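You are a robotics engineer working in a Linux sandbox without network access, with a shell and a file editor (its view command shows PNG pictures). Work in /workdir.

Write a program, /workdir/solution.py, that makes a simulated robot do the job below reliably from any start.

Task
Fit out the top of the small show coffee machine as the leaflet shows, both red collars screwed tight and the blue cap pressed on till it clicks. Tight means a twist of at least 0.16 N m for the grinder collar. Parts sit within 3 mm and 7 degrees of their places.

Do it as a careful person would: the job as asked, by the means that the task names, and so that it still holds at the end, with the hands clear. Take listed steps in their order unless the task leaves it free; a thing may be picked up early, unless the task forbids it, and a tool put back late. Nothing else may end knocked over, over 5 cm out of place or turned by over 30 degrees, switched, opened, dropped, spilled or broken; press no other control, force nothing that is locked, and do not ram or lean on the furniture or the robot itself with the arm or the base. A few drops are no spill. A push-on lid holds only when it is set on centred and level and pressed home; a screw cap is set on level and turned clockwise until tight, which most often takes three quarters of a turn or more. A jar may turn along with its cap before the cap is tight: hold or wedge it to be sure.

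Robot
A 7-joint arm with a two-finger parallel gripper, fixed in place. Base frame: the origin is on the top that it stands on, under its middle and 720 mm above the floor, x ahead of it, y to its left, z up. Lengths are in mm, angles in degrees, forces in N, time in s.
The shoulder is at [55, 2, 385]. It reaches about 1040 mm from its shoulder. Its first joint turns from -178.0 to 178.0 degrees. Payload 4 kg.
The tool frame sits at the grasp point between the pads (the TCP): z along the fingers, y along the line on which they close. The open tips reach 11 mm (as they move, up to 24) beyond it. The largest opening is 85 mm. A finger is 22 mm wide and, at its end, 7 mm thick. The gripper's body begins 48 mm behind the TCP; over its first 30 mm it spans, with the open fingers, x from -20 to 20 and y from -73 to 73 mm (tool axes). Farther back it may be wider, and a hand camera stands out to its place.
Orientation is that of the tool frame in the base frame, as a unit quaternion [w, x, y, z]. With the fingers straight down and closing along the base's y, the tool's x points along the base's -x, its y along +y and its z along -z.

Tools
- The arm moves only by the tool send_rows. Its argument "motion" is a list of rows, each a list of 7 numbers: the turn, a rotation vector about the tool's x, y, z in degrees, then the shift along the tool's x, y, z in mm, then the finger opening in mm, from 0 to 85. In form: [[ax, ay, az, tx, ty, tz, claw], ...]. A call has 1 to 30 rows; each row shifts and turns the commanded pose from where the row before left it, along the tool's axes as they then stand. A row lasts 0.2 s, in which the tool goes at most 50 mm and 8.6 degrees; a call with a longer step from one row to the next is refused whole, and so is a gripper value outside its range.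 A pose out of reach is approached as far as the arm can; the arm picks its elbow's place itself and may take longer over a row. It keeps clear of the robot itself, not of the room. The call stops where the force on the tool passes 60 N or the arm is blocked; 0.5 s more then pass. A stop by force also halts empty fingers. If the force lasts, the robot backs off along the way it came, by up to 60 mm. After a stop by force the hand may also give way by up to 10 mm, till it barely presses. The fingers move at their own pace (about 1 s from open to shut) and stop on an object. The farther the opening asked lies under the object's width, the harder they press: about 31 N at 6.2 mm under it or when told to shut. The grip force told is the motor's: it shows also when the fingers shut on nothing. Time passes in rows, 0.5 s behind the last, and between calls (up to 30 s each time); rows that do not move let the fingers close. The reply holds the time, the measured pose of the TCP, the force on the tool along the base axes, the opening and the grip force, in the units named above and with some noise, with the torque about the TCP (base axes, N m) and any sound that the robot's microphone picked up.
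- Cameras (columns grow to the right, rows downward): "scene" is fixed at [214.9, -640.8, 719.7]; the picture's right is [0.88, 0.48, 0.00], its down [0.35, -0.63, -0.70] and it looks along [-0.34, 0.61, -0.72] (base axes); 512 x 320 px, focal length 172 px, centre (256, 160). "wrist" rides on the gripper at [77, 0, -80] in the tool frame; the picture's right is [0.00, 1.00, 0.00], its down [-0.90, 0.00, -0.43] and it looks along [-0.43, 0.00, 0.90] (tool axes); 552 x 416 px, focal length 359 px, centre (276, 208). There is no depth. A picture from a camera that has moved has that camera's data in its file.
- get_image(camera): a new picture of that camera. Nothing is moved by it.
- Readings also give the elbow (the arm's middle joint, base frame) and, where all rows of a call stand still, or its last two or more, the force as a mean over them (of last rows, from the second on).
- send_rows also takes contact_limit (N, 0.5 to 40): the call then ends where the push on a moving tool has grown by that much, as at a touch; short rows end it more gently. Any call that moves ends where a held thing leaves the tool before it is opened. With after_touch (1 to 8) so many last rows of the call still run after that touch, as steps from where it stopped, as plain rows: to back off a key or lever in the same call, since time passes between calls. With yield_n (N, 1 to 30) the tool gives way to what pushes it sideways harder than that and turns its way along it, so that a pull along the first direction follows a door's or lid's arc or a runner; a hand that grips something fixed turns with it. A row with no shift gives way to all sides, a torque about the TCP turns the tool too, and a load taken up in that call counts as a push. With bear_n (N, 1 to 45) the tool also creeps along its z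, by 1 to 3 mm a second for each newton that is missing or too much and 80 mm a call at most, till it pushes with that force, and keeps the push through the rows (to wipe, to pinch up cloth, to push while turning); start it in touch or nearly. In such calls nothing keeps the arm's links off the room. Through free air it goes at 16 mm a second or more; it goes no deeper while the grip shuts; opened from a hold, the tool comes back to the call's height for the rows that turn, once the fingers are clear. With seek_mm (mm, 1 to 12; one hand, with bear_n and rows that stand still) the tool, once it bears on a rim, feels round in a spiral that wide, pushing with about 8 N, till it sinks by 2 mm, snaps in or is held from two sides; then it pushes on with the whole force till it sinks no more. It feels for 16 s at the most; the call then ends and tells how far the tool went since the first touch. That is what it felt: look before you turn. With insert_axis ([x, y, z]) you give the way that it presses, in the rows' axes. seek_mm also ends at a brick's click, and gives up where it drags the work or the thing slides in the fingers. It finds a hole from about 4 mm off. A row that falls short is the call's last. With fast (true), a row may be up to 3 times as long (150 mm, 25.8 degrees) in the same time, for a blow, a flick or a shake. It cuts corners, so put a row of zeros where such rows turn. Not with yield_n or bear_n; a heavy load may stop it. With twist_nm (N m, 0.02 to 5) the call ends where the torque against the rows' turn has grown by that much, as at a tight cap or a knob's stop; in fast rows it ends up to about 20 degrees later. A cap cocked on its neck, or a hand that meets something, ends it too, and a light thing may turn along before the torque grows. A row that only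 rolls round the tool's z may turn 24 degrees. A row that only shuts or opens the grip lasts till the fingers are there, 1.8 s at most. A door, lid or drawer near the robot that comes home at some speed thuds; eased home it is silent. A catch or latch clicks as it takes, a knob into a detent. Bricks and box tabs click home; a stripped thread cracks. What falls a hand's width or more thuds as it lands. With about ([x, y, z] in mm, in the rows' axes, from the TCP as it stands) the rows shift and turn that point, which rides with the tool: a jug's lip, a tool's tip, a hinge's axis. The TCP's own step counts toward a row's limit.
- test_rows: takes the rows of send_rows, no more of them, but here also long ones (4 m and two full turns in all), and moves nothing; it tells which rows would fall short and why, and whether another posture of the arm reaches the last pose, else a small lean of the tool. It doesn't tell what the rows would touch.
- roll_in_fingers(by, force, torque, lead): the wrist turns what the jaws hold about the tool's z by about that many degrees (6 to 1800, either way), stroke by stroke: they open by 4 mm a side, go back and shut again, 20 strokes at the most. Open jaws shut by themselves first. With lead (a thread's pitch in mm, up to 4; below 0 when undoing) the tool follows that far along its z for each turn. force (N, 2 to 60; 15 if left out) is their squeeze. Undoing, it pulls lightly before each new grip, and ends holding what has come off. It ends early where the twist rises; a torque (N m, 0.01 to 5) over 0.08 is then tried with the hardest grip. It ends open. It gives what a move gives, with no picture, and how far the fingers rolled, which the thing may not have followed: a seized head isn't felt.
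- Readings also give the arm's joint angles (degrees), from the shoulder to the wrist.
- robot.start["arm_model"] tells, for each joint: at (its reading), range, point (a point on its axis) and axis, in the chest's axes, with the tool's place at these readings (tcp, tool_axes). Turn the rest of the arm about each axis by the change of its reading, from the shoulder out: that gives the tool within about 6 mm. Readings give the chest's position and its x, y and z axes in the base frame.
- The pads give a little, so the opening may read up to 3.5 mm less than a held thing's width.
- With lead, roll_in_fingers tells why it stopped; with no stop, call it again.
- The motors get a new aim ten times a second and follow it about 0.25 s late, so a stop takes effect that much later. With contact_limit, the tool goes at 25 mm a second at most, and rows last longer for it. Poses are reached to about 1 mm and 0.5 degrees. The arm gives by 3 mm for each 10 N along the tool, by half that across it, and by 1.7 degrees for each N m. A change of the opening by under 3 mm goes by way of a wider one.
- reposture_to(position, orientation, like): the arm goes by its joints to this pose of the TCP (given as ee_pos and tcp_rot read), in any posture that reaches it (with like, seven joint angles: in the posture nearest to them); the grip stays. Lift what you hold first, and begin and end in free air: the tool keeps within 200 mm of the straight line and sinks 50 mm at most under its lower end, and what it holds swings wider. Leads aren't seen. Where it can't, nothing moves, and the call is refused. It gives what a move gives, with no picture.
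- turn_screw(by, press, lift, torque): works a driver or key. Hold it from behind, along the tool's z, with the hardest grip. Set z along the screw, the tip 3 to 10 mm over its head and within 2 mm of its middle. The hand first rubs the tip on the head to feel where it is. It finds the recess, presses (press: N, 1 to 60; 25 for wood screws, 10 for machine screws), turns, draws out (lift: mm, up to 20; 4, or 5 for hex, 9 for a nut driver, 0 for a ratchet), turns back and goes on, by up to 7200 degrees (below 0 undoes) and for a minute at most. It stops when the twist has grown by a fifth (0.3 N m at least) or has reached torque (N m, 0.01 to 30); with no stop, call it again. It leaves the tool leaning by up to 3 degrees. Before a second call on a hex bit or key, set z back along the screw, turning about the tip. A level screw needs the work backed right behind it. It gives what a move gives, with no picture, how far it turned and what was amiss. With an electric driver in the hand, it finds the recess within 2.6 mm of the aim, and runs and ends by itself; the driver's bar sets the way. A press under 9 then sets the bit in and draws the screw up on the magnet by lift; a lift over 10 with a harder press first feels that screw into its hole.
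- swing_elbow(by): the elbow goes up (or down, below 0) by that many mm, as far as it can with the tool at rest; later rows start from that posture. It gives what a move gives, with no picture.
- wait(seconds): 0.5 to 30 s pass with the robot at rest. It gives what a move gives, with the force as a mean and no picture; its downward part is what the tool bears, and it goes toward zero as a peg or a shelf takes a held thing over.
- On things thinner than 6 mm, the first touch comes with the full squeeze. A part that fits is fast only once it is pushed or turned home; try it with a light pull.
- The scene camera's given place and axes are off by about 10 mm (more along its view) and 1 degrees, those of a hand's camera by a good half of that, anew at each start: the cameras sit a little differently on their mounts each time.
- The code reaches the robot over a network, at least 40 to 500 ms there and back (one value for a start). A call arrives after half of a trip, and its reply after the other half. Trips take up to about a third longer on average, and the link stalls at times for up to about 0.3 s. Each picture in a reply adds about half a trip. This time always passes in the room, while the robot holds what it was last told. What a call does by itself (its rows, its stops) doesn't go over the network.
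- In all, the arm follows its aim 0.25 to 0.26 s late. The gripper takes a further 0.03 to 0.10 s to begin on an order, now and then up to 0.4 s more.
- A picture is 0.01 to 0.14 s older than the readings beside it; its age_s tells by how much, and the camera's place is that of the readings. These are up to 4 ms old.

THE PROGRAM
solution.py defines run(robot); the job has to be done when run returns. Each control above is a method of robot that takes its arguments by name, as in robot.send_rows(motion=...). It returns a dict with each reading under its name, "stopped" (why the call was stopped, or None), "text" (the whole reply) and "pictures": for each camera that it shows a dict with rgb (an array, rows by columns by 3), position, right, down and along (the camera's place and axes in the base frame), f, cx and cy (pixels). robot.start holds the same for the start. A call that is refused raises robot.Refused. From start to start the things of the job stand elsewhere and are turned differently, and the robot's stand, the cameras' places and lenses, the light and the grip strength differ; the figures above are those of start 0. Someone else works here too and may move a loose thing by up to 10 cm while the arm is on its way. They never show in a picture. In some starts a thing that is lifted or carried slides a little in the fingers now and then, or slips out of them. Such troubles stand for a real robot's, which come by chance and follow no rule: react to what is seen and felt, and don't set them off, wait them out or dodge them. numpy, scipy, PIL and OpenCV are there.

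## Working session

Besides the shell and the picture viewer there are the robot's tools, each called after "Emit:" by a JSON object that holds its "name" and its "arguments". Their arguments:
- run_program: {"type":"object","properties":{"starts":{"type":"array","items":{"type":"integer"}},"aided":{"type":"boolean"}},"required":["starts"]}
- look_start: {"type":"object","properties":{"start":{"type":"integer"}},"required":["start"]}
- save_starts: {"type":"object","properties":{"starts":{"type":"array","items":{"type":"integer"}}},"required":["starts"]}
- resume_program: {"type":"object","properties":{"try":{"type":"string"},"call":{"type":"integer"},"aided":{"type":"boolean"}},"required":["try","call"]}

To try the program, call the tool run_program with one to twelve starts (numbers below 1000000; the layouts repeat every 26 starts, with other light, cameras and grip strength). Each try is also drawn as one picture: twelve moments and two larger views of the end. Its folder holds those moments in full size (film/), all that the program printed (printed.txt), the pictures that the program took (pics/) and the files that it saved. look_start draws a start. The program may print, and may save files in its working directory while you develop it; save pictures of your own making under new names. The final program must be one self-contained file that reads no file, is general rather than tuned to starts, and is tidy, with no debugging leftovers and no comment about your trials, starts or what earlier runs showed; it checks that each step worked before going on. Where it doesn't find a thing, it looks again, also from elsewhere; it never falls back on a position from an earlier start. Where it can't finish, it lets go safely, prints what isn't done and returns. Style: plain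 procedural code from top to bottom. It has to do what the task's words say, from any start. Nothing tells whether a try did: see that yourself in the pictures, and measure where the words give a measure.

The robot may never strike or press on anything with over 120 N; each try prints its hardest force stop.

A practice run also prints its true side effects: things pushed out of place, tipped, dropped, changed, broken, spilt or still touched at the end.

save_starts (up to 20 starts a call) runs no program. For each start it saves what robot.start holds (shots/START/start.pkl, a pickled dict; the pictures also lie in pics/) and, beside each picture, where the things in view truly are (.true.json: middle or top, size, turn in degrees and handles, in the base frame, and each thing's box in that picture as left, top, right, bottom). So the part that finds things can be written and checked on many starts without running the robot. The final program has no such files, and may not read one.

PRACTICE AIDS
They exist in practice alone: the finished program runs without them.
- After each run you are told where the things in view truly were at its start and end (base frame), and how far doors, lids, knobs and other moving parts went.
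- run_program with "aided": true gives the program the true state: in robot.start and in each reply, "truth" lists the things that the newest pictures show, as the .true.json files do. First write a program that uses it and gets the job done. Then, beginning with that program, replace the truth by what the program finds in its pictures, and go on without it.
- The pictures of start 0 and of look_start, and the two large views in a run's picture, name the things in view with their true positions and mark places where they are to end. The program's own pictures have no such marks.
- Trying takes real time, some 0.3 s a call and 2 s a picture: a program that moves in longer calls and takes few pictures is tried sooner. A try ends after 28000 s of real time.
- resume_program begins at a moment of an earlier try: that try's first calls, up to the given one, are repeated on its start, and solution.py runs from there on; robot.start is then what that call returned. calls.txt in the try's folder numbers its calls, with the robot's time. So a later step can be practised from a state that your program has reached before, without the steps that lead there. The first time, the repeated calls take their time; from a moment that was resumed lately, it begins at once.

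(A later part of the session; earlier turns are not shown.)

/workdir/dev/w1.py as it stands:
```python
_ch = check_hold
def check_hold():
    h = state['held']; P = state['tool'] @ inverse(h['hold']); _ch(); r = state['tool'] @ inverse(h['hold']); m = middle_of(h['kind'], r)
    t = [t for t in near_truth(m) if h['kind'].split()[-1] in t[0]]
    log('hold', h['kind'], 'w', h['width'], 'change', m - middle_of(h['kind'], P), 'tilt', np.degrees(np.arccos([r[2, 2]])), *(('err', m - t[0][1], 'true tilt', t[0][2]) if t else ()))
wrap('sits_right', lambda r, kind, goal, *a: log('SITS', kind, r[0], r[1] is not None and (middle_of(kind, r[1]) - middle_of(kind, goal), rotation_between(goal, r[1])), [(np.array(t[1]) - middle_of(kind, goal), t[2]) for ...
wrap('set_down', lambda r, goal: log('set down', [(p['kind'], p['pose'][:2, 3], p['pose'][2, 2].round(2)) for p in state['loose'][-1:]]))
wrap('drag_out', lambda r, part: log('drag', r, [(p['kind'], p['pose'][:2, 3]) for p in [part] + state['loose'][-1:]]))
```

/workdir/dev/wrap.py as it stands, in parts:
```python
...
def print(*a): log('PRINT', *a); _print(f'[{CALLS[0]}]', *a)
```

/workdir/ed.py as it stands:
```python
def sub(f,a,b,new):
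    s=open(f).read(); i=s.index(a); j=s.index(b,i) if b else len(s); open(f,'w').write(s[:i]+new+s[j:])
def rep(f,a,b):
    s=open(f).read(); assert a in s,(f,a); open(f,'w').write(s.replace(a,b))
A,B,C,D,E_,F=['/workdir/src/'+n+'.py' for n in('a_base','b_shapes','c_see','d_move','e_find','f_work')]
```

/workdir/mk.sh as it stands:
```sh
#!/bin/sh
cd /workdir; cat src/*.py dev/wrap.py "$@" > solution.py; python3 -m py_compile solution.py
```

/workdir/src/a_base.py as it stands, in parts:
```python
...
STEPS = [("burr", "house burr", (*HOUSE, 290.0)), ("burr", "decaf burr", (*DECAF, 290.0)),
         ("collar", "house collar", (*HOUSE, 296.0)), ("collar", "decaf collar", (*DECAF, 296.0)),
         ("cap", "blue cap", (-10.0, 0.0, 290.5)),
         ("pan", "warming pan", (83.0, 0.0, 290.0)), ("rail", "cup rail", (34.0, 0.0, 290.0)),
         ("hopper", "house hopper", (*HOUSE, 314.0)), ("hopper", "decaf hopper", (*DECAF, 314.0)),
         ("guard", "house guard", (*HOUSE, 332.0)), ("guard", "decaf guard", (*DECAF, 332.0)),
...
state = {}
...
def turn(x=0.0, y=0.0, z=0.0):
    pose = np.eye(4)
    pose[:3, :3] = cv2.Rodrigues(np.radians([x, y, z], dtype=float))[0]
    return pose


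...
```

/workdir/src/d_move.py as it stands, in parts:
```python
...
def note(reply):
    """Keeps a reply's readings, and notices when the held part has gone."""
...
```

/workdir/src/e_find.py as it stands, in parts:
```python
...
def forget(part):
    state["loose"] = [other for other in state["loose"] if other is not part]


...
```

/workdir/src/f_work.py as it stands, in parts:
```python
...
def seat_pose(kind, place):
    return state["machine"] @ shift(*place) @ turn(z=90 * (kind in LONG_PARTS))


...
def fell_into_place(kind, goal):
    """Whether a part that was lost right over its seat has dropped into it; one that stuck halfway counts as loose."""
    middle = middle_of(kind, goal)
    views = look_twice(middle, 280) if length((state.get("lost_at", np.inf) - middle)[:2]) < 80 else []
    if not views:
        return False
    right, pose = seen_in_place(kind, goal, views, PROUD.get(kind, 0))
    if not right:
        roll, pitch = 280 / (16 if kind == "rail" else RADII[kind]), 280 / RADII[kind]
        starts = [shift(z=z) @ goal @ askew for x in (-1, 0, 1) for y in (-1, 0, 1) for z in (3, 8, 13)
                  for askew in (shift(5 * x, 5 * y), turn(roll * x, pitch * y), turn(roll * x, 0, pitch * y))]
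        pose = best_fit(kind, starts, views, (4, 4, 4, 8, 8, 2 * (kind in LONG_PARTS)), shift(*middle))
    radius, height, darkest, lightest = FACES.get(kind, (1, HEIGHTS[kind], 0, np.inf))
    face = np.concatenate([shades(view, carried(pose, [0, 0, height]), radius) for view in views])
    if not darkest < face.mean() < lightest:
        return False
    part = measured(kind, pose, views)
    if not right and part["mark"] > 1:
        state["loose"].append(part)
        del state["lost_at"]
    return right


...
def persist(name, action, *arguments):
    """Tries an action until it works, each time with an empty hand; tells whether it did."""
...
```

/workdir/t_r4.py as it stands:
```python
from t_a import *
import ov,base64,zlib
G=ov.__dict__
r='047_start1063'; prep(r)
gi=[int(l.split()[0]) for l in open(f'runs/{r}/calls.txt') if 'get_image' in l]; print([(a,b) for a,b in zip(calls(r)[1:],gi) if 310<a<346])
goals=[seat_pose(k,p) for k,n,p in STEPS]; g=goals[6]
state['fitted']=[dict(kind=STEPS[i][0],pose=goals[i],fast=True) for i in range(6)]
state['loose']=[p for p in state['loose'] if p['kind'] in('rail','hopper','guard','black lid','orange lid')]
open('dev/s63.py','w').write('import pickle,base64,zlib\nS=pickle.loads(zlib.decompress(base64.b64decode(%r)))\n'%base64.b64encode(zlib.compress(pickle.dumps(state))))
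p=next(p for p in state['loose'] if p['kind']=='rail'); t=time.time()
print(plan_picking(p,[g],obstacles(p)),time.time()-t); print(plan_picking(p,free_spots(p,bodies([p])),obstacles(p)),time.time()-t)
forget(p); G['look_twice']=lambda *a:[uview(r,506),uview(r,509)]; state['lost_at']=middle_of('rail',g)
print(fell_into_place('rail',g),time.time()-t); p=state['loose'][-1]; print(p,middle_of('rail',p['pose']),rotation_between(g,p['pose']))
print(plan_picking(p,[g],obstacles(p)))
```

```bash
cd /workdir && export OMP_NUM_THREADS=1 OPENBLAS_NUM_THREADS=1; python3 - <<'EOF'
from ed import *
rep(F,''', turn(roll * x, 0, pitch * y))]''',''')]''')
EOF
python3 t_r4.py | grep -A3 "^{'kind" | tail -1 | cut -c1-200; cat > dev/p63.py <<'EOF'
def _run(robot):
    state.clear(); state.update(S); state.update(robot=robot, claw=85, sounds="")
    note(robot.start); g=seat_pose('rail',STEPS[6][2])
    if robot.start['time_s']>720:
        forget(next(p for p in state['loose'] if p['kind']=='rail')); state['fitted'].append(dict(kind='rail',pose=g,fast=True))
    print(persist('rail',fit,'rail',g))
EOF
./mk.sh dev/w1.py dev/s63.py dev/p63.py
```

```text
       [  0.  ,   0.  ,   0.  ,   1.  ]]), 'mark': np.float64(1.5261541177320304), 'looks': np.float64(2.0)} [351.43  47.93 329.56] [-15.64  -4.54   1.2 ]
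```

Emit:
{"name": "resume_program", "arguments": {"try": "047_start1063", "call": 272, "aided": true}}

```text
start 1063: the program ran to its end; ended at 808 s after 61 calls; force stops 0; side effects: none; picture: runs/052_start1063/film.png
truly, at the start (base frame, mm): cup rail middle [350.0, 230.0, 29.0], turned 6.0 degrees; ring burr middle [487.0, -489.0, 12.0], turned -58.0 degrees; house lid middle [249.0, -419.0, 15.0], turned 93.0 degrees; ring burr middle [337.0, 585.0, 12.0], turned 139.0 degrees; empty bean hopper middle [144.0, 362.0, 43.0], turned -82.0 degrees; finger guard middle [388.0, 408.0, 28.0], turned 98.0 degrees; decaf lid middle [116.0, 536.0, 15.0], turned -153.0 degrees; tablet chute cap middle [280.0, -535.0, 10.0], turned -108.0 degrees; grinder collar middle [458.0, 502.0, 16.0], turned 174.0 degrees
truly, at the end (base frame, mm): cup warming pan middle [409.0, 50.0, 300.0], turned 90.0 degrees; cup rail middle [361.0, 51.0, 319.0], turned 90.0 degrees; ring burr middle [237.0, -22.0, 302.0], turned -7.0 degrees; house lid middle [249.0, -419.0, 15.0], turned 93.0 degrees; ring burr middle [237.0, 122.0, 302.0], turned 133.0 degrees; empty bean hopper middle [144.0, 362.0, 43.0], turned -82.0 degrees; finger guard middle [388.0, 408.0, 28.0], turned 98.0 degrees; decaf lid middle [116.0, 536.0, 15.0], turned -153.0 degrees; tablet chute cap middle [317.0, 50.0, 300.0], turned -17.0 degrees; grinder collar middle [237.0, -22.0, 312.0], turned 80.0 degrees; grinder collar middle [237.0, 122.0, 312.0], turned 165.0 degrees
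[61] True
```

Emit:
{"name": "resume_program", "arguments": {"try": "047_start1063", "call": 299, "aided": true}}

```text
start 1063: the program ran to its end; ended at 826 s after 49 calls; force stops 0; side effects: none; picture: runs/053_start1063/film.png
truly, at the start (base frame, mm): cup rail middle [350.0, 230.0, 29.0], turned 6.0 degrees; ring burr middle [487.0, -489.0, 12.0], turned -58.0 degrees; house lid middle [249.0, -419.0, 15.0], turned 93.0 degrees; ring burr middle [337.0, 585.0, 12.0], turned 139.0 degrees; empty bean hopper middle [144.0, 362.0, 43.0], turned -82.0 degrees; finger guard middle [388.0, 408.0, 28.0], turned 98.0 degrees; decaf lid middle [116.0, 536.0, 15.0], turned -153.0 degrees; tablet chute cap middle [280.0, -535.0, 10.0], turned -108.0 degrees; grinder collar middle [458.0, 502.0, 16.0], turned 174.0 degrees
truly, at the end (base frame, mm): cup warming pan middle [409.0, 50.0, 300.0], turned 90.0 degrees; cup rail middle [361.0, 51.0, 319.0], turned -90.0 degrees; ring burr middle [237.0, -22.0, 302.0], turned -7.0 degrees; house lid middle [249.0, -419.0, 15.0], turned 93.0 degrees; ring burr middle [237.0, 122.0, 302.0], turned 133.0 degrees; empty bean hopper middle [144.0, 362.0, 43.0], turned -82.0 degrees; finger guard middle [388.0, 408.0, 28.0], turned 98.0 degrees; decaf lid middle [116.0, 536.0, 15.0], turned -153.0 degrees; tablet chute cap middle [317.0, 50.0, 300.0], turned -17.0 degrees; grinder collar middle [237.0, -22.0, 312.0], turned 80.0 degrees; grinder collar middle [237.0, 122.0, 312.0], turned 165.0 degrees
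[6] rail: the rail does not sit in its place
[49] True
```

```bash
cd /workdir && python3 - <<'EOF'
from ed import *
rep(F,'''turn(roll * x, pitch * y))]''','''turn(roll * x, pitch * y), turn(roll * x, 0, pitch * y))]''')
EOF
grep -v '^   \.' runs/052_start1063/log.txt | sed 's/array//g' | cut -c1-170 | grep -v "place True"; cat src/*.py > solution.py && awk 'length>120' solution.py; python3 -m py_compile solution.py; cp -r src bak/src_054; cp solution.py bak/solution_054.py
```

```text
[3 689s] plan rail None
[5 699s] plan rail ([-0.07, -0.63, -0.77], 'lean', 39, 32, ([19.3, 21.6]))
[20 727s] hold rail w 12.0 change [ 0.6 -0.3  0.5] tilt [0.2] err [-0.9 -0.2 -0.2] true tilt 1
[33 750s] EXAMINE [280. 390.   0.] [('rail', ([279.3, 391.1,  29. ]), 0, 2.12)] [('cup rail', [280.0, 391.0, 29.0], 0, 60.0)]
[33 750s] set down [('rail', ([279.3, 391.1]), np.float64(1.0))]
[37 761s] plan rail ([0.0, -0.0, -1.0], 'lean', 0, 32, ([40. , 24.8]))
[52 790s] hold rail w 11.5 change [-0.1 -0.   0. ] tilt [0.3] err [-0.1 -0.8 -0.2] true tilt 1
[61 808s] SITS rail True (([0. , 1.2, 2.1]), ([1.1, 1.4, 0.4])) [(([ 0.7,  0.8, -0. ]), 0)]
[61 808s] PRINT True
[61 808s] cpu 21.263644114999998
```

Emit:
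{"name": "run_program", "arguments": {"starts": [1071,1072,1073,1074,1075,1077,1078,1079,1080,1081,1089,1094]}}

```text
start 1071: the program ran to its end; ended at 1204 s after 550 calls; force stops 0; side effects: none; picture: runs/054_start1071/film.png
truly, at the start (base frame, mm): cup warming pan middle [475.0, -391.0, 10.0], turned 90.0 degrees; cup rail middle [475.0, 300.0, 29.0], turned 90.0 degrees; ring burr middle [381.0, -223.0, 12.0], turned -13.0 degrees; empty bean hopper middle [257.0, -271.0, 43.0], turned 39.0 degrees; finger guard middle [416.0, -531.0, 28.0], turned -3.0 degrees; house lid middle [281.0, -519.0, 15.0], turned 95.0 degrees; empty bean hopper middle [222.0, 252.0, 43.0], turned -25.0 degrees; finger guard middle [529.0, 80.0, 28.0], turned -10.0 degrees; decaf lid middle [317.0, 502.0, 15.0], turned -110.0 degrees; tablet chute cap middle [378.0, -287.0, 10.0], turned 78.0 degrees; grinder collar middle [377.0, -401.0, 16.0], turned 82.0 degrees; grinder collar middle [377.0, 339.0, 16.0], turned -61.0 degrees
truly, at the end (base frame, mm): cup warming pan middle [410.0, -49.0, 300.0], turned 90.0 degrees; cup rail middle [361.0, -49.0, 319.0], turned -90.0 degrees; empty bean hopper middle [236.0, -122.0, 357.0], turned 110.0 degrees; finger guard middle [236.0, -122.0, 360.0], turned -33.0 degrees; house lid middle [237.0, -122.0, 408.0], turned 45.0 degrees; empty bean hopper middle [237.0, 22.0, 357.0], turned -77.0 degrees; finger guard middle [237.0, 21.0, 360.0], turned -18.0 degrees; decaf lid middle [237.0, 22.0, 408.0], turned -171.0 degrees; tablet chute cap middle [317.0, -50.0, 300.0], turned 108.0 degrees; grinder collar middle [237.0, -122.0, 312.0], turned 102.0 degrees; grinder collar middle [237.0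, 22.0, 312.0], turned -100.0 degrees
house burr: the burr did not go into its seat
All parts are fitted.

start 1072: the program ran to its end; ended at 2861 s after 1193 calls; force stops 0; side effects: top plug on the floor; picture: runs/054_start1072/film.png
truly, at the start (base frame, mm): cup rail middle [479.0, 281.0, 29.0], turned -70.0 degrees; ring burr middle [517.0, 105.0, 12.0], turned -81.0 degrees; finger guard middle [388.0, -525.0, 28.0], turned 129.0 degrees; house lid middle [264.0, -458.0, 15.0], turned 14.0 degrees; ring burr middle [390.0, 462.0, 12.0], turned 34.0 degrees; empty bean hopper middle [116.0, 321.0, 43.0], turned -78.0 degrees; finger guard middle [243.0, 433.0, 28.0], turned 40.0 degrees; decaf lid middle [136.0, 557.0, 15.0], turned 164.0 degrees; grinder collar middle [344.0, 615.0, 16.0], turned 136.0 degrees
truly, at the end (base frame, mm): cup warming pan middle [470.0, -263.0, 10.0], turned 92.0 degrees; cup rail middle [479.0, 281.0, 29.0], turned -70.0 degrees; ring burr middle [237.0, -22.0, 302.0], turned -60.0 degrees; empty bean hopper middle [298.0, -284.0, 43.0], turned 112.0 degrees; finger guard middle [388.0, -525.0, 28.0], turned 129.0 degrees; house lid middle [264.0, -458.0, 15.0], turned 14.0 degrees; ring burr middle [237.0, 122.0, 302.0], turned 15.0 degrees; empty bean hopper middle [116.0, 321.0, 43.0], turned -78.0 degrees; finger guard middle [243.0, 433.0, 28.0], turned 40.0 degrees; decaf lid middle [136.0, 557.0, 15.0], turned 164.0 degrees; grinder collar middle [237.0, -22.0, 312.0], turned 79.0 degrees; grinder collar middle [237.0, 122.0, 312.0], turned 101.0 degrees
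blue cap: the cap slipped out of the fingers
blue cap: the cap slipped out of the fingers
blue cap: no loose cap was found
blue cap: no loose cap was found
blue cap: no loose cap was found
blue cap: no loose cap was found
Not done: blue cap, warming pan, cup rail, house hopper, decaf hopper, house guard, decaf guard, house lid, decaf lid

start 1073: the program ran to its end; ended at 1042 s after 439 calls; force stops 0; side effects: none; picture: runs/054_start1073/film.png
truly, at the start (base frame, mm): cup rail middle [469.0, 328.0, 29.0], turned -99.0 degrees; ring burr middle [380.0, 279.0, 12.0], turned -8.0 degrees; empty bean hopper middle [150.0, 316.0, 43.0], turned 80.0 degrees; finger guard middle [337.0, 485.0, 28.0], turned -114.0 degrees; decaf lid middle [106.0, 560.0, 15.0], turned -15.0 degrees; grinder collar middle [359.0, 391.0, 16.0], turned 4.0 degrees
truly, at the end (base frame, mm): cup warming pan middle [410.0, 49.0, 300.0], turned 90.0 degrees; cup rail middle [360.0, 50.0, 319.0], turned -90.0 degrees; empty bean hopper middle [237.0, -22.0, 357.0], turned 138.0 degrees; finger guard middle [237.0, -22.0, 360.0], turned 47.0 degrees; house lid middle [238.0, -23.0, 408.0], turned 42.0 degrees; empty bean hopper middle [237.0, 122.0, 357.0], turned 41.0 degrees; finger guard middle [238.0, 122.0, 360.0], turned -114.0 degrees; decaf lid middle [238.0, 123.0, 408.0], turned -65.0 degrees; tablet chute cap middle [317.0, 50.0, 300.0], turned -17.0 degrees; grinder collar middle [237.0, -22.0, 312.0], turned 104.0 degrees; grinder collar middle [237.0, 122.0, 312.0], turned -16.0 degrees
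All parts are fitted.

start 1074: the program ran to its end; ended at 1149 s after 470 calls; force stops 0; side effects: none; picture: runs/054_start1074/film.png
truly, at the start (base frame, mm): cup warming pan middle [487.0, -252.0, 10.0], turned 95.0 degrees; cup rail middle [513.0, 370.0, 29.0], turned 86.0 degrees; ring burr middle [362.0, -140.0, 12.0], turned -103.0 degrees; empty bean hopper middle [266.0, -256.0, 43.0], turned 89.0 degrees; finger guard middle [385.0, -219.0, 28.0], turned 169.0 degrees; house lid middle [305.0, -546.0, 15.0], turned 149.0 degrees; ring burr middle [391.0, 262.0, 12.0], turned -17.0 degrees; empty bean hopper middle [187.0, 296.0, 43.0], turned 94.0 degrees; finger guard middle [450.0, 562.0, 28.0], turned 45.0 degrees; decaf lid middle [235.0, 533.0, 15.0], turned 25.0 degrees; tablet chute cap middle [503.0, -409.0, 10.0], turned 4.0 degrees; grinder collar middle [259.0, -391.0, 16.0], turned -132.0 degrees; grinder collar middle [338.0, 340.0, 16.0], turned -73.0 degrees
truly, at the end (base frame, mm): cup warming pan middle [411.0, 51.0, 300.0], turned -90.0 degrees; cup rail middle [361.0, 50.0, 319.0], turned 90.0 degrees; empty bean hopper middle [238.0, -22.0, 357.0], turned 149.0 degrees; finger guard middle [238.0, -22.0, 360.0], turned -52.0 degrees; house lid middle [236.0, -22.0, 408.0], turned -153.0 degrees; empty bean hopper middle [237.0, 122.0, 357.0], turned 44.0 degrees; decaf lid middle [236.0, 123.0, 408.0], turned -5.0 degrees; tablet chute cap middle [317.0, 50.0, 300.0], turned 63.0 degrees; grinder collar middle [237.0, -22.0, 312.0], turned -72.0 degrees; grinder collar middle [237.0, 122.0, 312.0], turned -84.0 degrees
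house lid: the black lid slipped out of the fingers
All parts are fitted.

start 1075: the program ran to its end; ended at 1118 s after 472 calls; force stops 0; side effects: none; picture: runs/054_start1075/film.png
truly, at the start (base frame, mm): cup rail middle [514.0, 158.0, 29.0], turned -88.0 degrees; finger guard middle [337.0, -557.0, 28.0], turned -23.0 degrees; ring burr middle [424.0, 471.0, 12.0], turned 81.0 degrees; empty bean hopper middle [274.0, 261.0, 43.0], turned 13.0 degrees; finger guard middle [190.0, 421.0, 28.0], turned 165.0 degrees; decaf lid middle [173.0, 552.0, 15.0], turned 80.0 degrees; tablet chute cap middle [256.0, -506.0, 10.0], turned -43.0 degrees; grinder collar middle [518.0, -94.0, 16.0], turned -170.0 degrees; grinder collar middle [416.0, 286.0, 16.0], turned 165.0 degrees
truly, at the end (base frame, mm): cup warming pan middle [410.0, 49.0, 300.0], turned -90.0 degrees; cup rail middle [361.0, 50.0, 319.0], turned -90.0 degrees; empty bean hopper middle [237.0, -22.0, 357.0], turned 144.0 degrees; finger guard middle [237.0, -23.0, 360.0], turned 57.0 degrees; house lid middle [237.0, -23.0, 408.0], turned 152.0 degrees; empty bean hopper middle [238.0, 122.0, 357.0], turned -160.0 degrees; finger guard middle [237.0, 122.0, 360.0], turned 125.0 degrees; decaf lid middle [237.0, 121.0, 408.0], turned 40.0 degrees; tablet chute cap middle [317.0, 50.0, 300.0], turned 47.0 degrees; grinder collar middle [237.0, -22.0, 312.0], turned -161.0 degrees; grinder collar middle [237.0, 122.0, 312.0], turned 165.0 degrees
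decaf hopper: the hopper slipped out of the fingers
All parts are fitted.

start 1077: the program ran to its end; ended at 1303 s after 611 calls; force stops 0; side effects: none; picture: runs/054_start1077/film.png
truly, at the start (base frame, mm): cup warming pan middle [477.0, -259.0, 10.0], turned 81.0 degrees; cup rail middle [487.0, 385.0, 29.0], turned 92.0 degrees; ring burr middle [512.0, 88.0, 12.0], turned -133.0 degrees; empty bean hopper middle [256.0, -303.0, 43.0], turned 176.0 degrees; house lid middle [426.0, -461.0, 15.0], turned -87.0 degrees; ring burr middle [547.0, 297.0, 12.0], turned 16.0 degrees; empty bean hopper middle [95.0, 300.0, 43.0], turned 99.0 degrees; finger guard middle [384.0, 524.0, 28.0], turned 78.0 degrees; decaf lid middle [187.0, 533.0, 15.0], turned -169.0 degrees; grinder collar middle [371.0, -324.0, 16.0], turned 91.0 degrees; grinder collar middle [266.0, 349.0, 16.0], turned -90.0 degrees
truly, at the end (base frame, mm): cup warming pan middle [409.0, 49.0, 300.0], turned -90.0 degrees; cup rail middle [361.0, 50.0, 319.0], turned 90.0 degrees; empty bean hopper middle [236.0, -22.0, 357.0], turned -127.0 degrees; finger guard middle [237.0, -22.0, 360.0], turned 55.0 degrees; house lid middle [236.0, -20.0, 408.0], turned 73.0 degrees; empty bean hopper middle [238.0, 122.0, 357.0], turned 50.0 degrees; finger guard middle [237.0, 121.0, 360.0], turned 67.0 degrees; decaf lid middle [237.0, 123.0, 408.0], turned 151.0 degrees; tablet chute cap middle [317.0, 50.0, 300.0], turned 46.0 degrees; grinder collar middle [237.0, -22.0, 312.0], turned 121.0 degrees; grinder collar middle [237.0, 122.0, 312.0], turned -111.0 degrees
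house burr: the burr slipped out of the fingers
blue cap: the cap slipped out of the fingers
blue cap: the cap is no longer where it was
cup rail: the rail slipped out of the fingers
All parts are fitted.

start 1078: the program ran to its end; ended at 1038 s after 464 calls; force stops 0; side effects: none; picture: runs/054_start1078/film.png
truly, at the start (base frame, mm): cup rail middle [468.0, 531.0, 29.0], turned -81.0 degrees; empty bean hopper middle [231.0, -293.0, 43.0], turned 87.0 degrees; finger guard middle [474.0, -450.0, 28.0], turned -57.0 degrees; house lid middle [250.0, -481.0, 15.0], turned -161.0 degrees; ring burr middle [291.0, 478.0, 12.0], turned 20.0 degrees; empty bean hopper middle [244.0, 348.0, 43.0], turned -68.0 degrees; finger guard middle [308.0, 650.0, 28.0], turned 176.0 degrees; decaf lid middle [102.0, 521.0, 15.0], turned -70.0 degrees; grinder collar middle [171.0, -104.0, 16.0], turned 64.0 degrees; grinder collar middle [380.0, 389.0, 16.0], turned -116.0 degrees
truly, at the end (base frame, mm): cup warming pan middle [410.0, 100.0, 300.0], turned -90.0 degrees; cup rail middle [361.0, 100.0, 319.0], turned -90.0 degrees; empty bean hopper middle [237.0, 27.0, 357.0], turned 174.0 degrees; finger guard middle [238.0, 27.0, 360.0], turned 10.0 degrees; house lid middle [237.0, 28.0, 408.0], turned -71.0 degrees; empty bean hopper middle [237.0, 172.0, 357.0], turned -79.0 degrees; decaf lid middle [236.0, 171.0, 408.0], turned -110.0 degrees; tablet chute cap middle [317.0, 100.0, 300.0], turned -63.0 degrees; grinder collar middle [237.0, 28.0, 312.0], turned 137.0 degrees; grinder collar middle [237.0, 172.0, 312.0], turned -116.0 degrees
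All parts are fitted.

start 1079: the program ran to its end; ended at 1191 s after 507 calls; force stops 0; side effects: none; picture: runs/054_start1079/film.png
truly, at the start (base frame, mm): cup warming pan middle [490.0, -216.0, 10.0], turned 90.0 degrees; cup rail middle [476.0, 340.0, 29.0], turned 73.0 degrees; ring burr middle [371.0, -196.0, 12.0], turned -125.0 degrees; empty bean hopper middle [234.0, -240.0, 43.0], turned -94.0 degrees; finger guard middle [363.0, -305.0, 28.0], turned 29.0 degrees; house lid middle [252.0, -447.0, 15.0], turned 37.0 degrees; empty bean hopper middle [39.0, 295.0, 38.0], turned 18.0 degrees; decaf lid middle [218.0, 423.0, 15.0], turned 168.0 degrees; tablet chute cap middle [421.0, -400.0, 10.0], turned -30.0 degrees; grinder collar middle [485.0, -510.0, 16.0], turned -137.0 degrees; grinder collar middle [377.0, 354.0, 16.0], turned -7.0 degrees
truly, at the end (base frame, mm): cup warming pan middle [410.0, 49.0, 300.0], turned -90.0 degrees; cup rail middle [361.0, 51.0, 319.0], turned 90.0 degrees; empty bean hopper middle [238.0, -22.0, 357.0], turned -34.0 degrees; finger guard middle [238.0, -23.0, 360.0], turned 180.0 degrees; house lid middle [237.0, -22.0, 408.0], turned 106.0 degrees; empty bean hopper middle [237.0, 122.0, 357.0], turned -114.0 degrees; decaf lid middle [237.0, 123.0, 408.0], turned 139.0 degrees; tablet chute cap middle [317.0, 50.0, 300.0], turned 40.0 degrees; grinder collar middle [237.0, -22.0, 312.0], turned -86.0 degrees; grinder collar middle [237.0, 122.0, 312.0], turned -17.0 degrees
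house lid: the black lid is no longer where it was
All parts are fitted.

start 1080: the program ran to its end; ended at 1068 s after 478 calls; force stops 0; side effects: none; picture: runs/054_start1080/film.png
truly, at the start (base frame, mm): cup warming pan middle [489.0, -246.0, 10.0], turned 93.0 degrees; cup rail middle [436.0, 462.0, 29.0], turned -92.0 degrees; ring burr middle [308.0, 346.0, 12.0], turned -61.0 degrees; empty bean hopper middle [91.0, 293.0, 43.0], turned -157.0 degrees; finger guard middle [357.0, 512.0, 28.0], turned 145.0 degrees; decaf lid middle [223.0, 526.0, 15.0], turned -111.0 degrees; grinder collar middle [446.0, 260.0, 16.0], turned 156.0 degrees
truly, at the end (base frame, mm): cup warming pan middle [410.0, 49.0, 300.0], turned -90.0 degrees; cup rail middle [361.0, 50.0, 319.0], turned -90.0 degrees; empty bean hopper middle [238.0, -22.0, 357.0], turned 128.0 degrees; finger guard middle [238.0, -22.0, 360.0], turned 62.0 degrees; house lid middle [237.0, -22.0, 408.0], turned 134.0 degrees; empty bean hopper middle [237.0, 122.0, 357.0], turned 154.0 degrees; finger guard middle [238.0, 122.0, 360.0], turned 135.0 degrees; decaf lid middle [238.0, 122.0, 408.0], turned -151.0 degrees; tablet chute cap middle [317.0, 50.0, 300.0], turned -61.0 degrees; grinder collar middle [237.0, -22.0, 312.0], turned 149.0 degrees; grinder collar middle [237.0, 122.0, 312.0], turned 138.0 degrees
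blue cap: the cap is no longer where it was
All parts are fitted.

start 1081: the program ran to its end; ended at 1204 s after 460 calls; force stops 0; side effects: none; picture: runs/054_start1081/film.png
truly, at the start (base frame, mm): cup warming pan middle [487.0, -243.0, 10.0], turned 97.0 degrees; ring burr middle [360.0, -200.0, 12.0], turned -72.0 degrees; empty bean hopper middle [246.0, -220.0, 43.0], turned -172.0 degrees; finger guard middle [391.0, -340.0, 28.0], turned 6.0 degrees; house lid middle [248.0, -492.0, 15.0], turned -83.0 degrees; empty bean hopper middle [163.0, 288.0, 43.0], turned -32.0 degrees; tablet chute cap middle [425.0, -511.0, 10.0], turned 46.0 degrees; grinder collar middle [303.0, -363.0, 16.0], turned -99.0 degrees
truly, at the end (base frame, mm): cup warming pan middle [411.0, 49.0, 300.0], turned -90.0 degrees; cup rail middle [361.0, 51.0, 319.0], turned -90.0 degrees; empty bean hopper middle [238.0, -22.0, 357.0], turned -111.0 degrees; finger guard middle [238.0, -21.0, 360.0], turned 166.0 degrees; house lid middle [238.0, -22.0, 408.0], turned -12.0 degrees; empty bean hopper middle [237.0, 122.0, 357.0], turned -93.0 degrees; finger guard middle [238.0, 122.0, 360.0], turned -123.0 degrees; decaf lid middle [238.0, 122.0, 408.0], turned 138.0 degrees; tablet chute cap middle [317.0, 50.0, 300.0], turned 116.0 degrees; grinder collar middle [237.0, -22.0, 312.0], turned -58.0 degrees; grinder collar middle [237.0, 122.0, 312.0], turned 43.0 degrees
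decaf guard: the guard is no longer where it was
All parts are fitted.

start 1089: the program ran to its end; ended at 1178 s after 465 calls; force stops 0; side effects: none; picture: runs/054_start1089/film.png
truly, at the start (base frame, mm): cup warming pan middle [492.0, -257.0, 10.0], turned -105.0 degrees; cup rail middle [350.0, 230.0, 29.0], turned 6.0 degrees; ring burr middle [487.0, -489.0, 12.0], turned -58.0 degrees; empty bean hopper middle [270.0, -261.0, 43.0], turned 87.0 degrees; finger guard middle [360.0, -394.0, 28.0], turned 54.0 degrees; house lid middle [249.0, -419.0, 15.0], turned 93.0 degrees; ring burr middle [337.0, 585.0, 12.0], turned 139.0 degrees; empty bean hopper middle [144.0, 362.0, 43.0], turned -82.0 degrees; finger guard middle [388.0, 408.0, 28.0], turned 98.0 degrees; decaf lid middle [116.0, 536.0, 15.0], turned -153.0 degrees; tablet chute cap middle [280.0, -535.0, 10.0], turned -108.0 degrees; grinder collar middle [375.0, -228.0, 16.0], turned 87.0 degrees; grinder collar middle [458.0, 502.0, 16.0], turned 174.0 degrees
truly, at the end (base frame, mm): cup warming pan middle [410.0, 49.0, 300.0], turned 90.0 degrees; cup rail middle [361.0, 50.0, 319.0], turned 90.0 degrees; empty bean hopper middle [236.0, -22.0, 357.0], turned 148.0 degrees; finger guard middle [236.0, -22.0, 360.0], turned -166.0 degrees; house lid middle [237.0, -22.0, 408.0], turned 153.0 degrees; empty bean hopper middle [237.0, 123.0, 357.0], turned -124.0 degrees; finger guard middle [237.0, 122.0, 360.0], turned 88.0 degrees; decaf lid middle [237.0, 122.0, 408.0], turned 156.0 degrees; tablet chute cap middle [317.0, 50.0, 300.0], turned -19.0 degrees; grinder collar middle [237.0, -22.0, 312.0], turned 77.0 degrees; grinder collar middle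 [237.0, 122.0, 312.0], turned 164.0 degrees
All parts are fitted.

start 1094: the program ran to its end; ended at 1059 s after 440 calls; force stops 0; side effects: none; picture: runs/054_start1094/film.png
truly, at the start (base frame, mm): cup warming pan middle [465.0, -253.0, 10.0], turned 88.0 degrees; cup rail middle [497.0, 382.0, 29.0], turned 92.0 degrees; ring burr middle [362.0, -156.0, 12.0], turned 153.0 degrees; empty bean hopper middle [246.0, -298.0, 43.0], turned 0.0 degrees; finger guard middle [275.0, -439.0, 28.0], turned 177.0 degrees; house lid middle [361.0, -550.0, 15.0], turned 14.0 degrees; ring burr middle [390.0, 406.0, 12.0], turned 4.0 degrees; empty bean hopper middle [193.0, 287.0, 43.0], turned -127.0 degrees; finger guard middle [391.0, 263.0, 28.0], turned 167.0 degrees; decaf lid middle [158.0, 582.0, 15.0], turned -115.0 degrees; tablet chute cap middle [473.0, -441.0, 10.0], turned 23.0 degrees; grinder collar middle [361.0, -304.0, 16.0], turned 86.0 degrees; grinder collar middle [324.0, 559.0, 16.0], turned 17.0 degrees
truly, at the end (base frame, mm): cup warming pan middle [411.0, 51.0, 300.0], turned -90.0 degrees; cup rail middle [361.0, 51.0, 319.0], turned 90.0 degrees; empty bean hopper middle [237.0, -22.0, 357.0], turned 61.0 degrees; finger guard middle [238.0, -22.0, 360.0], turned -123.0 degrees; house lid middle [237.0, -22.0, 408.0], turned 83.0 degrees; empty bean hopper middle [237.0, 122.0, 357.0], turned -122.0 degrees; finger guard middle [238.0, 122.0, 360.0], turned 86.0 degrees; decaf lid middle [237.0, 122.0, 408.0], turned -151.0 degrees; tablet chute cap middle [317.0, 50.0, 300.0], turned 83.0 degrees; grinder collar middle [237.0, -22.0, 312.0], turned 106.0 degrees; grinder collar middle [237.0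, 122.0, 312.0], turned -15.0 degrees
All parts are fitted.
```

```bash
cd /workdir && cat src/*.py | cmp - solution.py && cmp solution.py bak/solution_054.py && echo same && wc solution.py && cat verify.py && ls
```

```text
same
 1688 11091 83927 solution.py
# measures hidden parts (burrs, guards) in an unaided run's pictures and makes a sheet
from up import *
rows=[]
for d in sorted(glob.glob(f'runs/{sys.argv[1]}_*')):
    r=d.split('/')[1]; uload(r); C=calls(r); row=[]; txt=r
    J={c:uj(r,c) for c in C}
    def tcp(c):
        j=J[c]; m=shift(*j['position']); m[:3,:3]=np.c_[j['right'],j['down'],j['along']]; return (m@inverse(CAM))[:3,3]
    for i in(0,1,9,10):
        kind,name,place=STEPS[i]; goal=seat_pose(kind,place); mid=middle_of(kind,goal); best=None
        cs=[c for c in C[17:] if length((tcp(c)-mid)[:2])<45 and 60<tcp(c)[2]-mid[2]<130]
        for c in cs:
            v=uview(r,c,GRIPS[kind][0]+14); ok,pose=seen_in_place(kind,goal,[v],0)
            if ok:
                m=judge(kind,pose,[v])[0]
                if kind=='burr' and shades(v,carried(pose,[0,0,24]),17.2).mean()<.42: continue
                if best is None or m>best[0]: best=m,c,v,pose
        if best is None: txt+=f' | {name} NOT SEEN'; row.append(np.zeros((130,130,3),'uint8')); continue
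        m,c,v,pose=best; txt+=f' | {name} {c} {m:.2f} {(middle_of(kind,pose)-mid).round(1)}'
        row.append(overlay(v,np.zeros((1,3)),mid,34,130,.7))
    for c in C[-2:]:
        row.append(overlay(uview(r,c),np.zeros((1,3)),carried(state['machine'],[-20,0,340]),190,130,.7))
    rows.append(lab(np.hstack(row),r[-4:])); print(txt,flush=True)
show(rows,'pics/a.png',2)
__pycache__
ba0.py
ba1.py
bak
cal.pkl
cand.pkl
carve.py
data.py
dev
e1.py
ed.py
ev.sh
g.py
hold_marks.pkl
hop_cases.pkl
inv.pkl
layouts.pkl
lg.sh
long.pkl
lst.py
lst2.py
meas.py
meas2.py
meas3.py
mk.sh
mkres.py
mkres2.py
nb.pkl
ov.py
panv.pkl
pics
piv_cases.pkl
rail_cases.pkl
runs
seat.pkl
sheet.py
shots
solution.py
src
start0
t_117.py
t_128.py
t_129.py
t_a.py
t_b.py
t_b2.py
t_b3.py
t_c.py
t_cal.py
t_chk.py
t_cl.py
t_d.py
t_diag.py
t_drag.py
t_drops.py
t_elb.py
t_find.py
t_fp.py
t_g.py
t_g2.py
t_h.py
t_h2.py
t_h3.py
t_h4.py
t_h5.py
t_h6.py
t_head.py
t_hold.py
t_inv.py
t_inv2.py
t_k.py
t_k2.py
t_k3.py
t_l20.py
t_l3.py
t_loc.py
t_map.py
t_n.py
t_odd.py
t_ov.py
t_p.py
t_p2.py
t_p3.py
t_p4.py
t_p5.py
t_p6.py
t_pl.py
t_plan.py
t_r.py
t_r2.py
t_r3.py
t_r4.py
t_rail.py
t_rep.py
t_rib.py
t_right.py
t_rz.py
t_s.py
t_seat.py
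t_seat2.py
t_seat3.py
t_seat4.py
t_tries.py
t_w.py
t_w2.py
t_x.py
up.py
verify.py
verify2.py
vw.py
x52.npy
```

```bash
cd /workdir && grep -nE "truth|open\(|imwrite|\.save|pickle|DEBUG|trial|start [0-9]|np\.load" solution.py | head -30; python3 -m pyflakes solution.py 2>&1 | head; grep -n "print(" solution.py | head -80
```

```text
python3.13: No module named pyflakes
1653:            print(f"{name}: {trouble}")
1678:        print("Nothing is done.")
1686:            print("Not done:", ", ".join(step[0] for step in steps[index:]))
1688:    print("All parts are fitted." if persist("last look", check_all, steps) else "Not done: a part has left its place.")
```

```bash
cd /workdir && export OMP_NUM_THREADS=1 OPENBLAS_NUM_THREADS=1 && timeout 560 python3 verify.py 054
```

```text
054_start1071 | house burr 199 0.92 [ 1.5 -0.3  1.9] | decaf burr 226 0.92 [-0.4  0.   0.1] | house guard 518 1.01 [-1.1 -0.6  0.7] | decaf guard 545 0.87 [ 0.5 -0.8 -0.5]
054_start1072 | house burr 122 0.75 [1.  0.3 0.8] | decaf burr NOT SEEN | house guard NOT SEEN | decaf guard NOT SEEN
054_start1073 | house burr 99 0.90 [ 0.6 -0.2  0.5] | decaf burr 133 0.98 [0.4 0.6 1.2] | house guard 398 0.77 [-0.3 -0.2 -0.2] | decaf guard 424 0.99 [ 0.6 -0.1  0. ]
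054_start1074 | house burr 104 0.95 [ 0.5 -0.7  0.6] | decaf burr 131 0.94 [0.3 0.5 1.3] | house guard 398 0.83 [ 1.2  0.4 -0.4] | decaf guard 428 0.75 [-0.6 -0.1  0.5]
054_start1075 | house burr 98 0.93 [0.6 0.1 1.6] | decaf burr 125 0.99 [1.6 1.3 2. ] | house guard 434 0.89 [-0.  -1.1 -0.3] | decaf guard 463 0.91 [ 0.3  0.3 -0.3]
054_start1077 | house burr 169 0.90 [ 1.4 -0.8  1.4] | decaf burr 197 0.95 [0.8 0.  1.9] | house guard 578 0.79 [-0.3 -0.3 -0. ] | decaf guard 603 1.00 [-0.1 -0.7  0.2]
054_start1078 | house burr 142 0.83 [1.2 0.9 1.7] | decaf burr 167 0.93 [1.3 1.1 2. ] | house guard 425 0.93 [ 1.1 -0.9 -0.5] | decaf guard 451 1.08 [ 0.6 -0.5  0.3]
054_start1079 | house burr 116 0.98 [ 0.8 -0.2  1.5] | decaf burr 143 0.96 [1.1 1.3 1. ] | house guard 446 0.90 [ 0.8 -0.1  0.2] | decaf guard 472 0.83 [ 1.  -0.9 -0.6]
054_start1080 | house burr 116 0.82 [ 0.8 -0.5  0.9] | decaf burr NOT SEEN | house guard 442 0.79 [ 1.5 -0.2  0.1] | decaf guard 467 1.01 [1.1 0.  0.2]
054_start1081 | house burr 100 0.94 [0.8 0.3 1.2] | decaf burr 126 0.95 [1.3 1.1 1.8] | house guard 400 0.70 [1.  0.4 0.1] | decaf guard 451 0.91 [0.6 0.2 0. ]
054_start1089 | house burr 101 0.96 [1.3 0.6 1.5] | decaf burr 193 0.44 [-0.1 -0.   0.9] | house guard 432 0.88 [-0.6 -0.1 -0.3] | decaf guard 456 1.04 [0.  0.4 0.4]
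054_start1094 | house burr 97 0.81 [1.3 0.5 0.9] | decaf burr 124 0.90 [ 0.1 -0.4  1.4] | house guard 397 0.90 [ 0.7 -0.2 -0.5] | decaf guard 422 0.86 [ 1.1  0.6 -0.5]
```

```bash
cd /workdir && ls runs | grep 054; for d in runs/054_*; do echo "== $d"; cat $d/printed.txt; done; ls runs/054_*1072*
```

```text
046_start1054
054_start1071
054_start1072
054_start1073
054_start1074
054_start1075
054_start1077
054_start1078
054_start1079
054_start1080
054_start1081
054_start1089
054_start1094
== runs/054_start1071
house burr: the burr did not go into its seat
All parts are fitted.
== runs/054_start1072
blue cap: the cap slipped out of the fingers
blue cap: the cap slipped out of the fingers
blue cap: no loose cap was found
blue cap: no loose cap was found
blue cap: no loose cap was found
blue cap: no loose cap was found
Not done: blue cap, warming pan, cup rail, house hopper, decaf hopper, house guard, decaf guard, house lid, decaf lid
== runs/054_start1073
All parts are fitted.
== runs/054_start1074
house lid: the black lid slipped out of the fingers
All parts are fitted.
== runs/054_start1075
decaf hopper: the hopper slipped out of the fingers
All parts are fitted.
== runs/054_start1077
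house burr: the burr slipped out of the fingers
blue cap: the cap slipped out of the fingers
blue cap: the cap is no longer where it was
cup rail: the rail slipped out of the fingers
All parts are fitted.
== runs/054_start1078
All parts are fitted.
== runs/054_start1079
house lid: the black lid is no longer where it was
All parts are fitted.
== runs/054_start1080
blue cap: the cap is no longer where it was
All parts are fitted.
== runs/054_start1081
decaf guard: the guard is no longer where it was
All parts are fitted.
== runs/054_start1089
All parts are fitted.
== runs/054_start1094
All parts are fitted.
calls.txt
film
film.png
pics
printed.txt
solution.py
```

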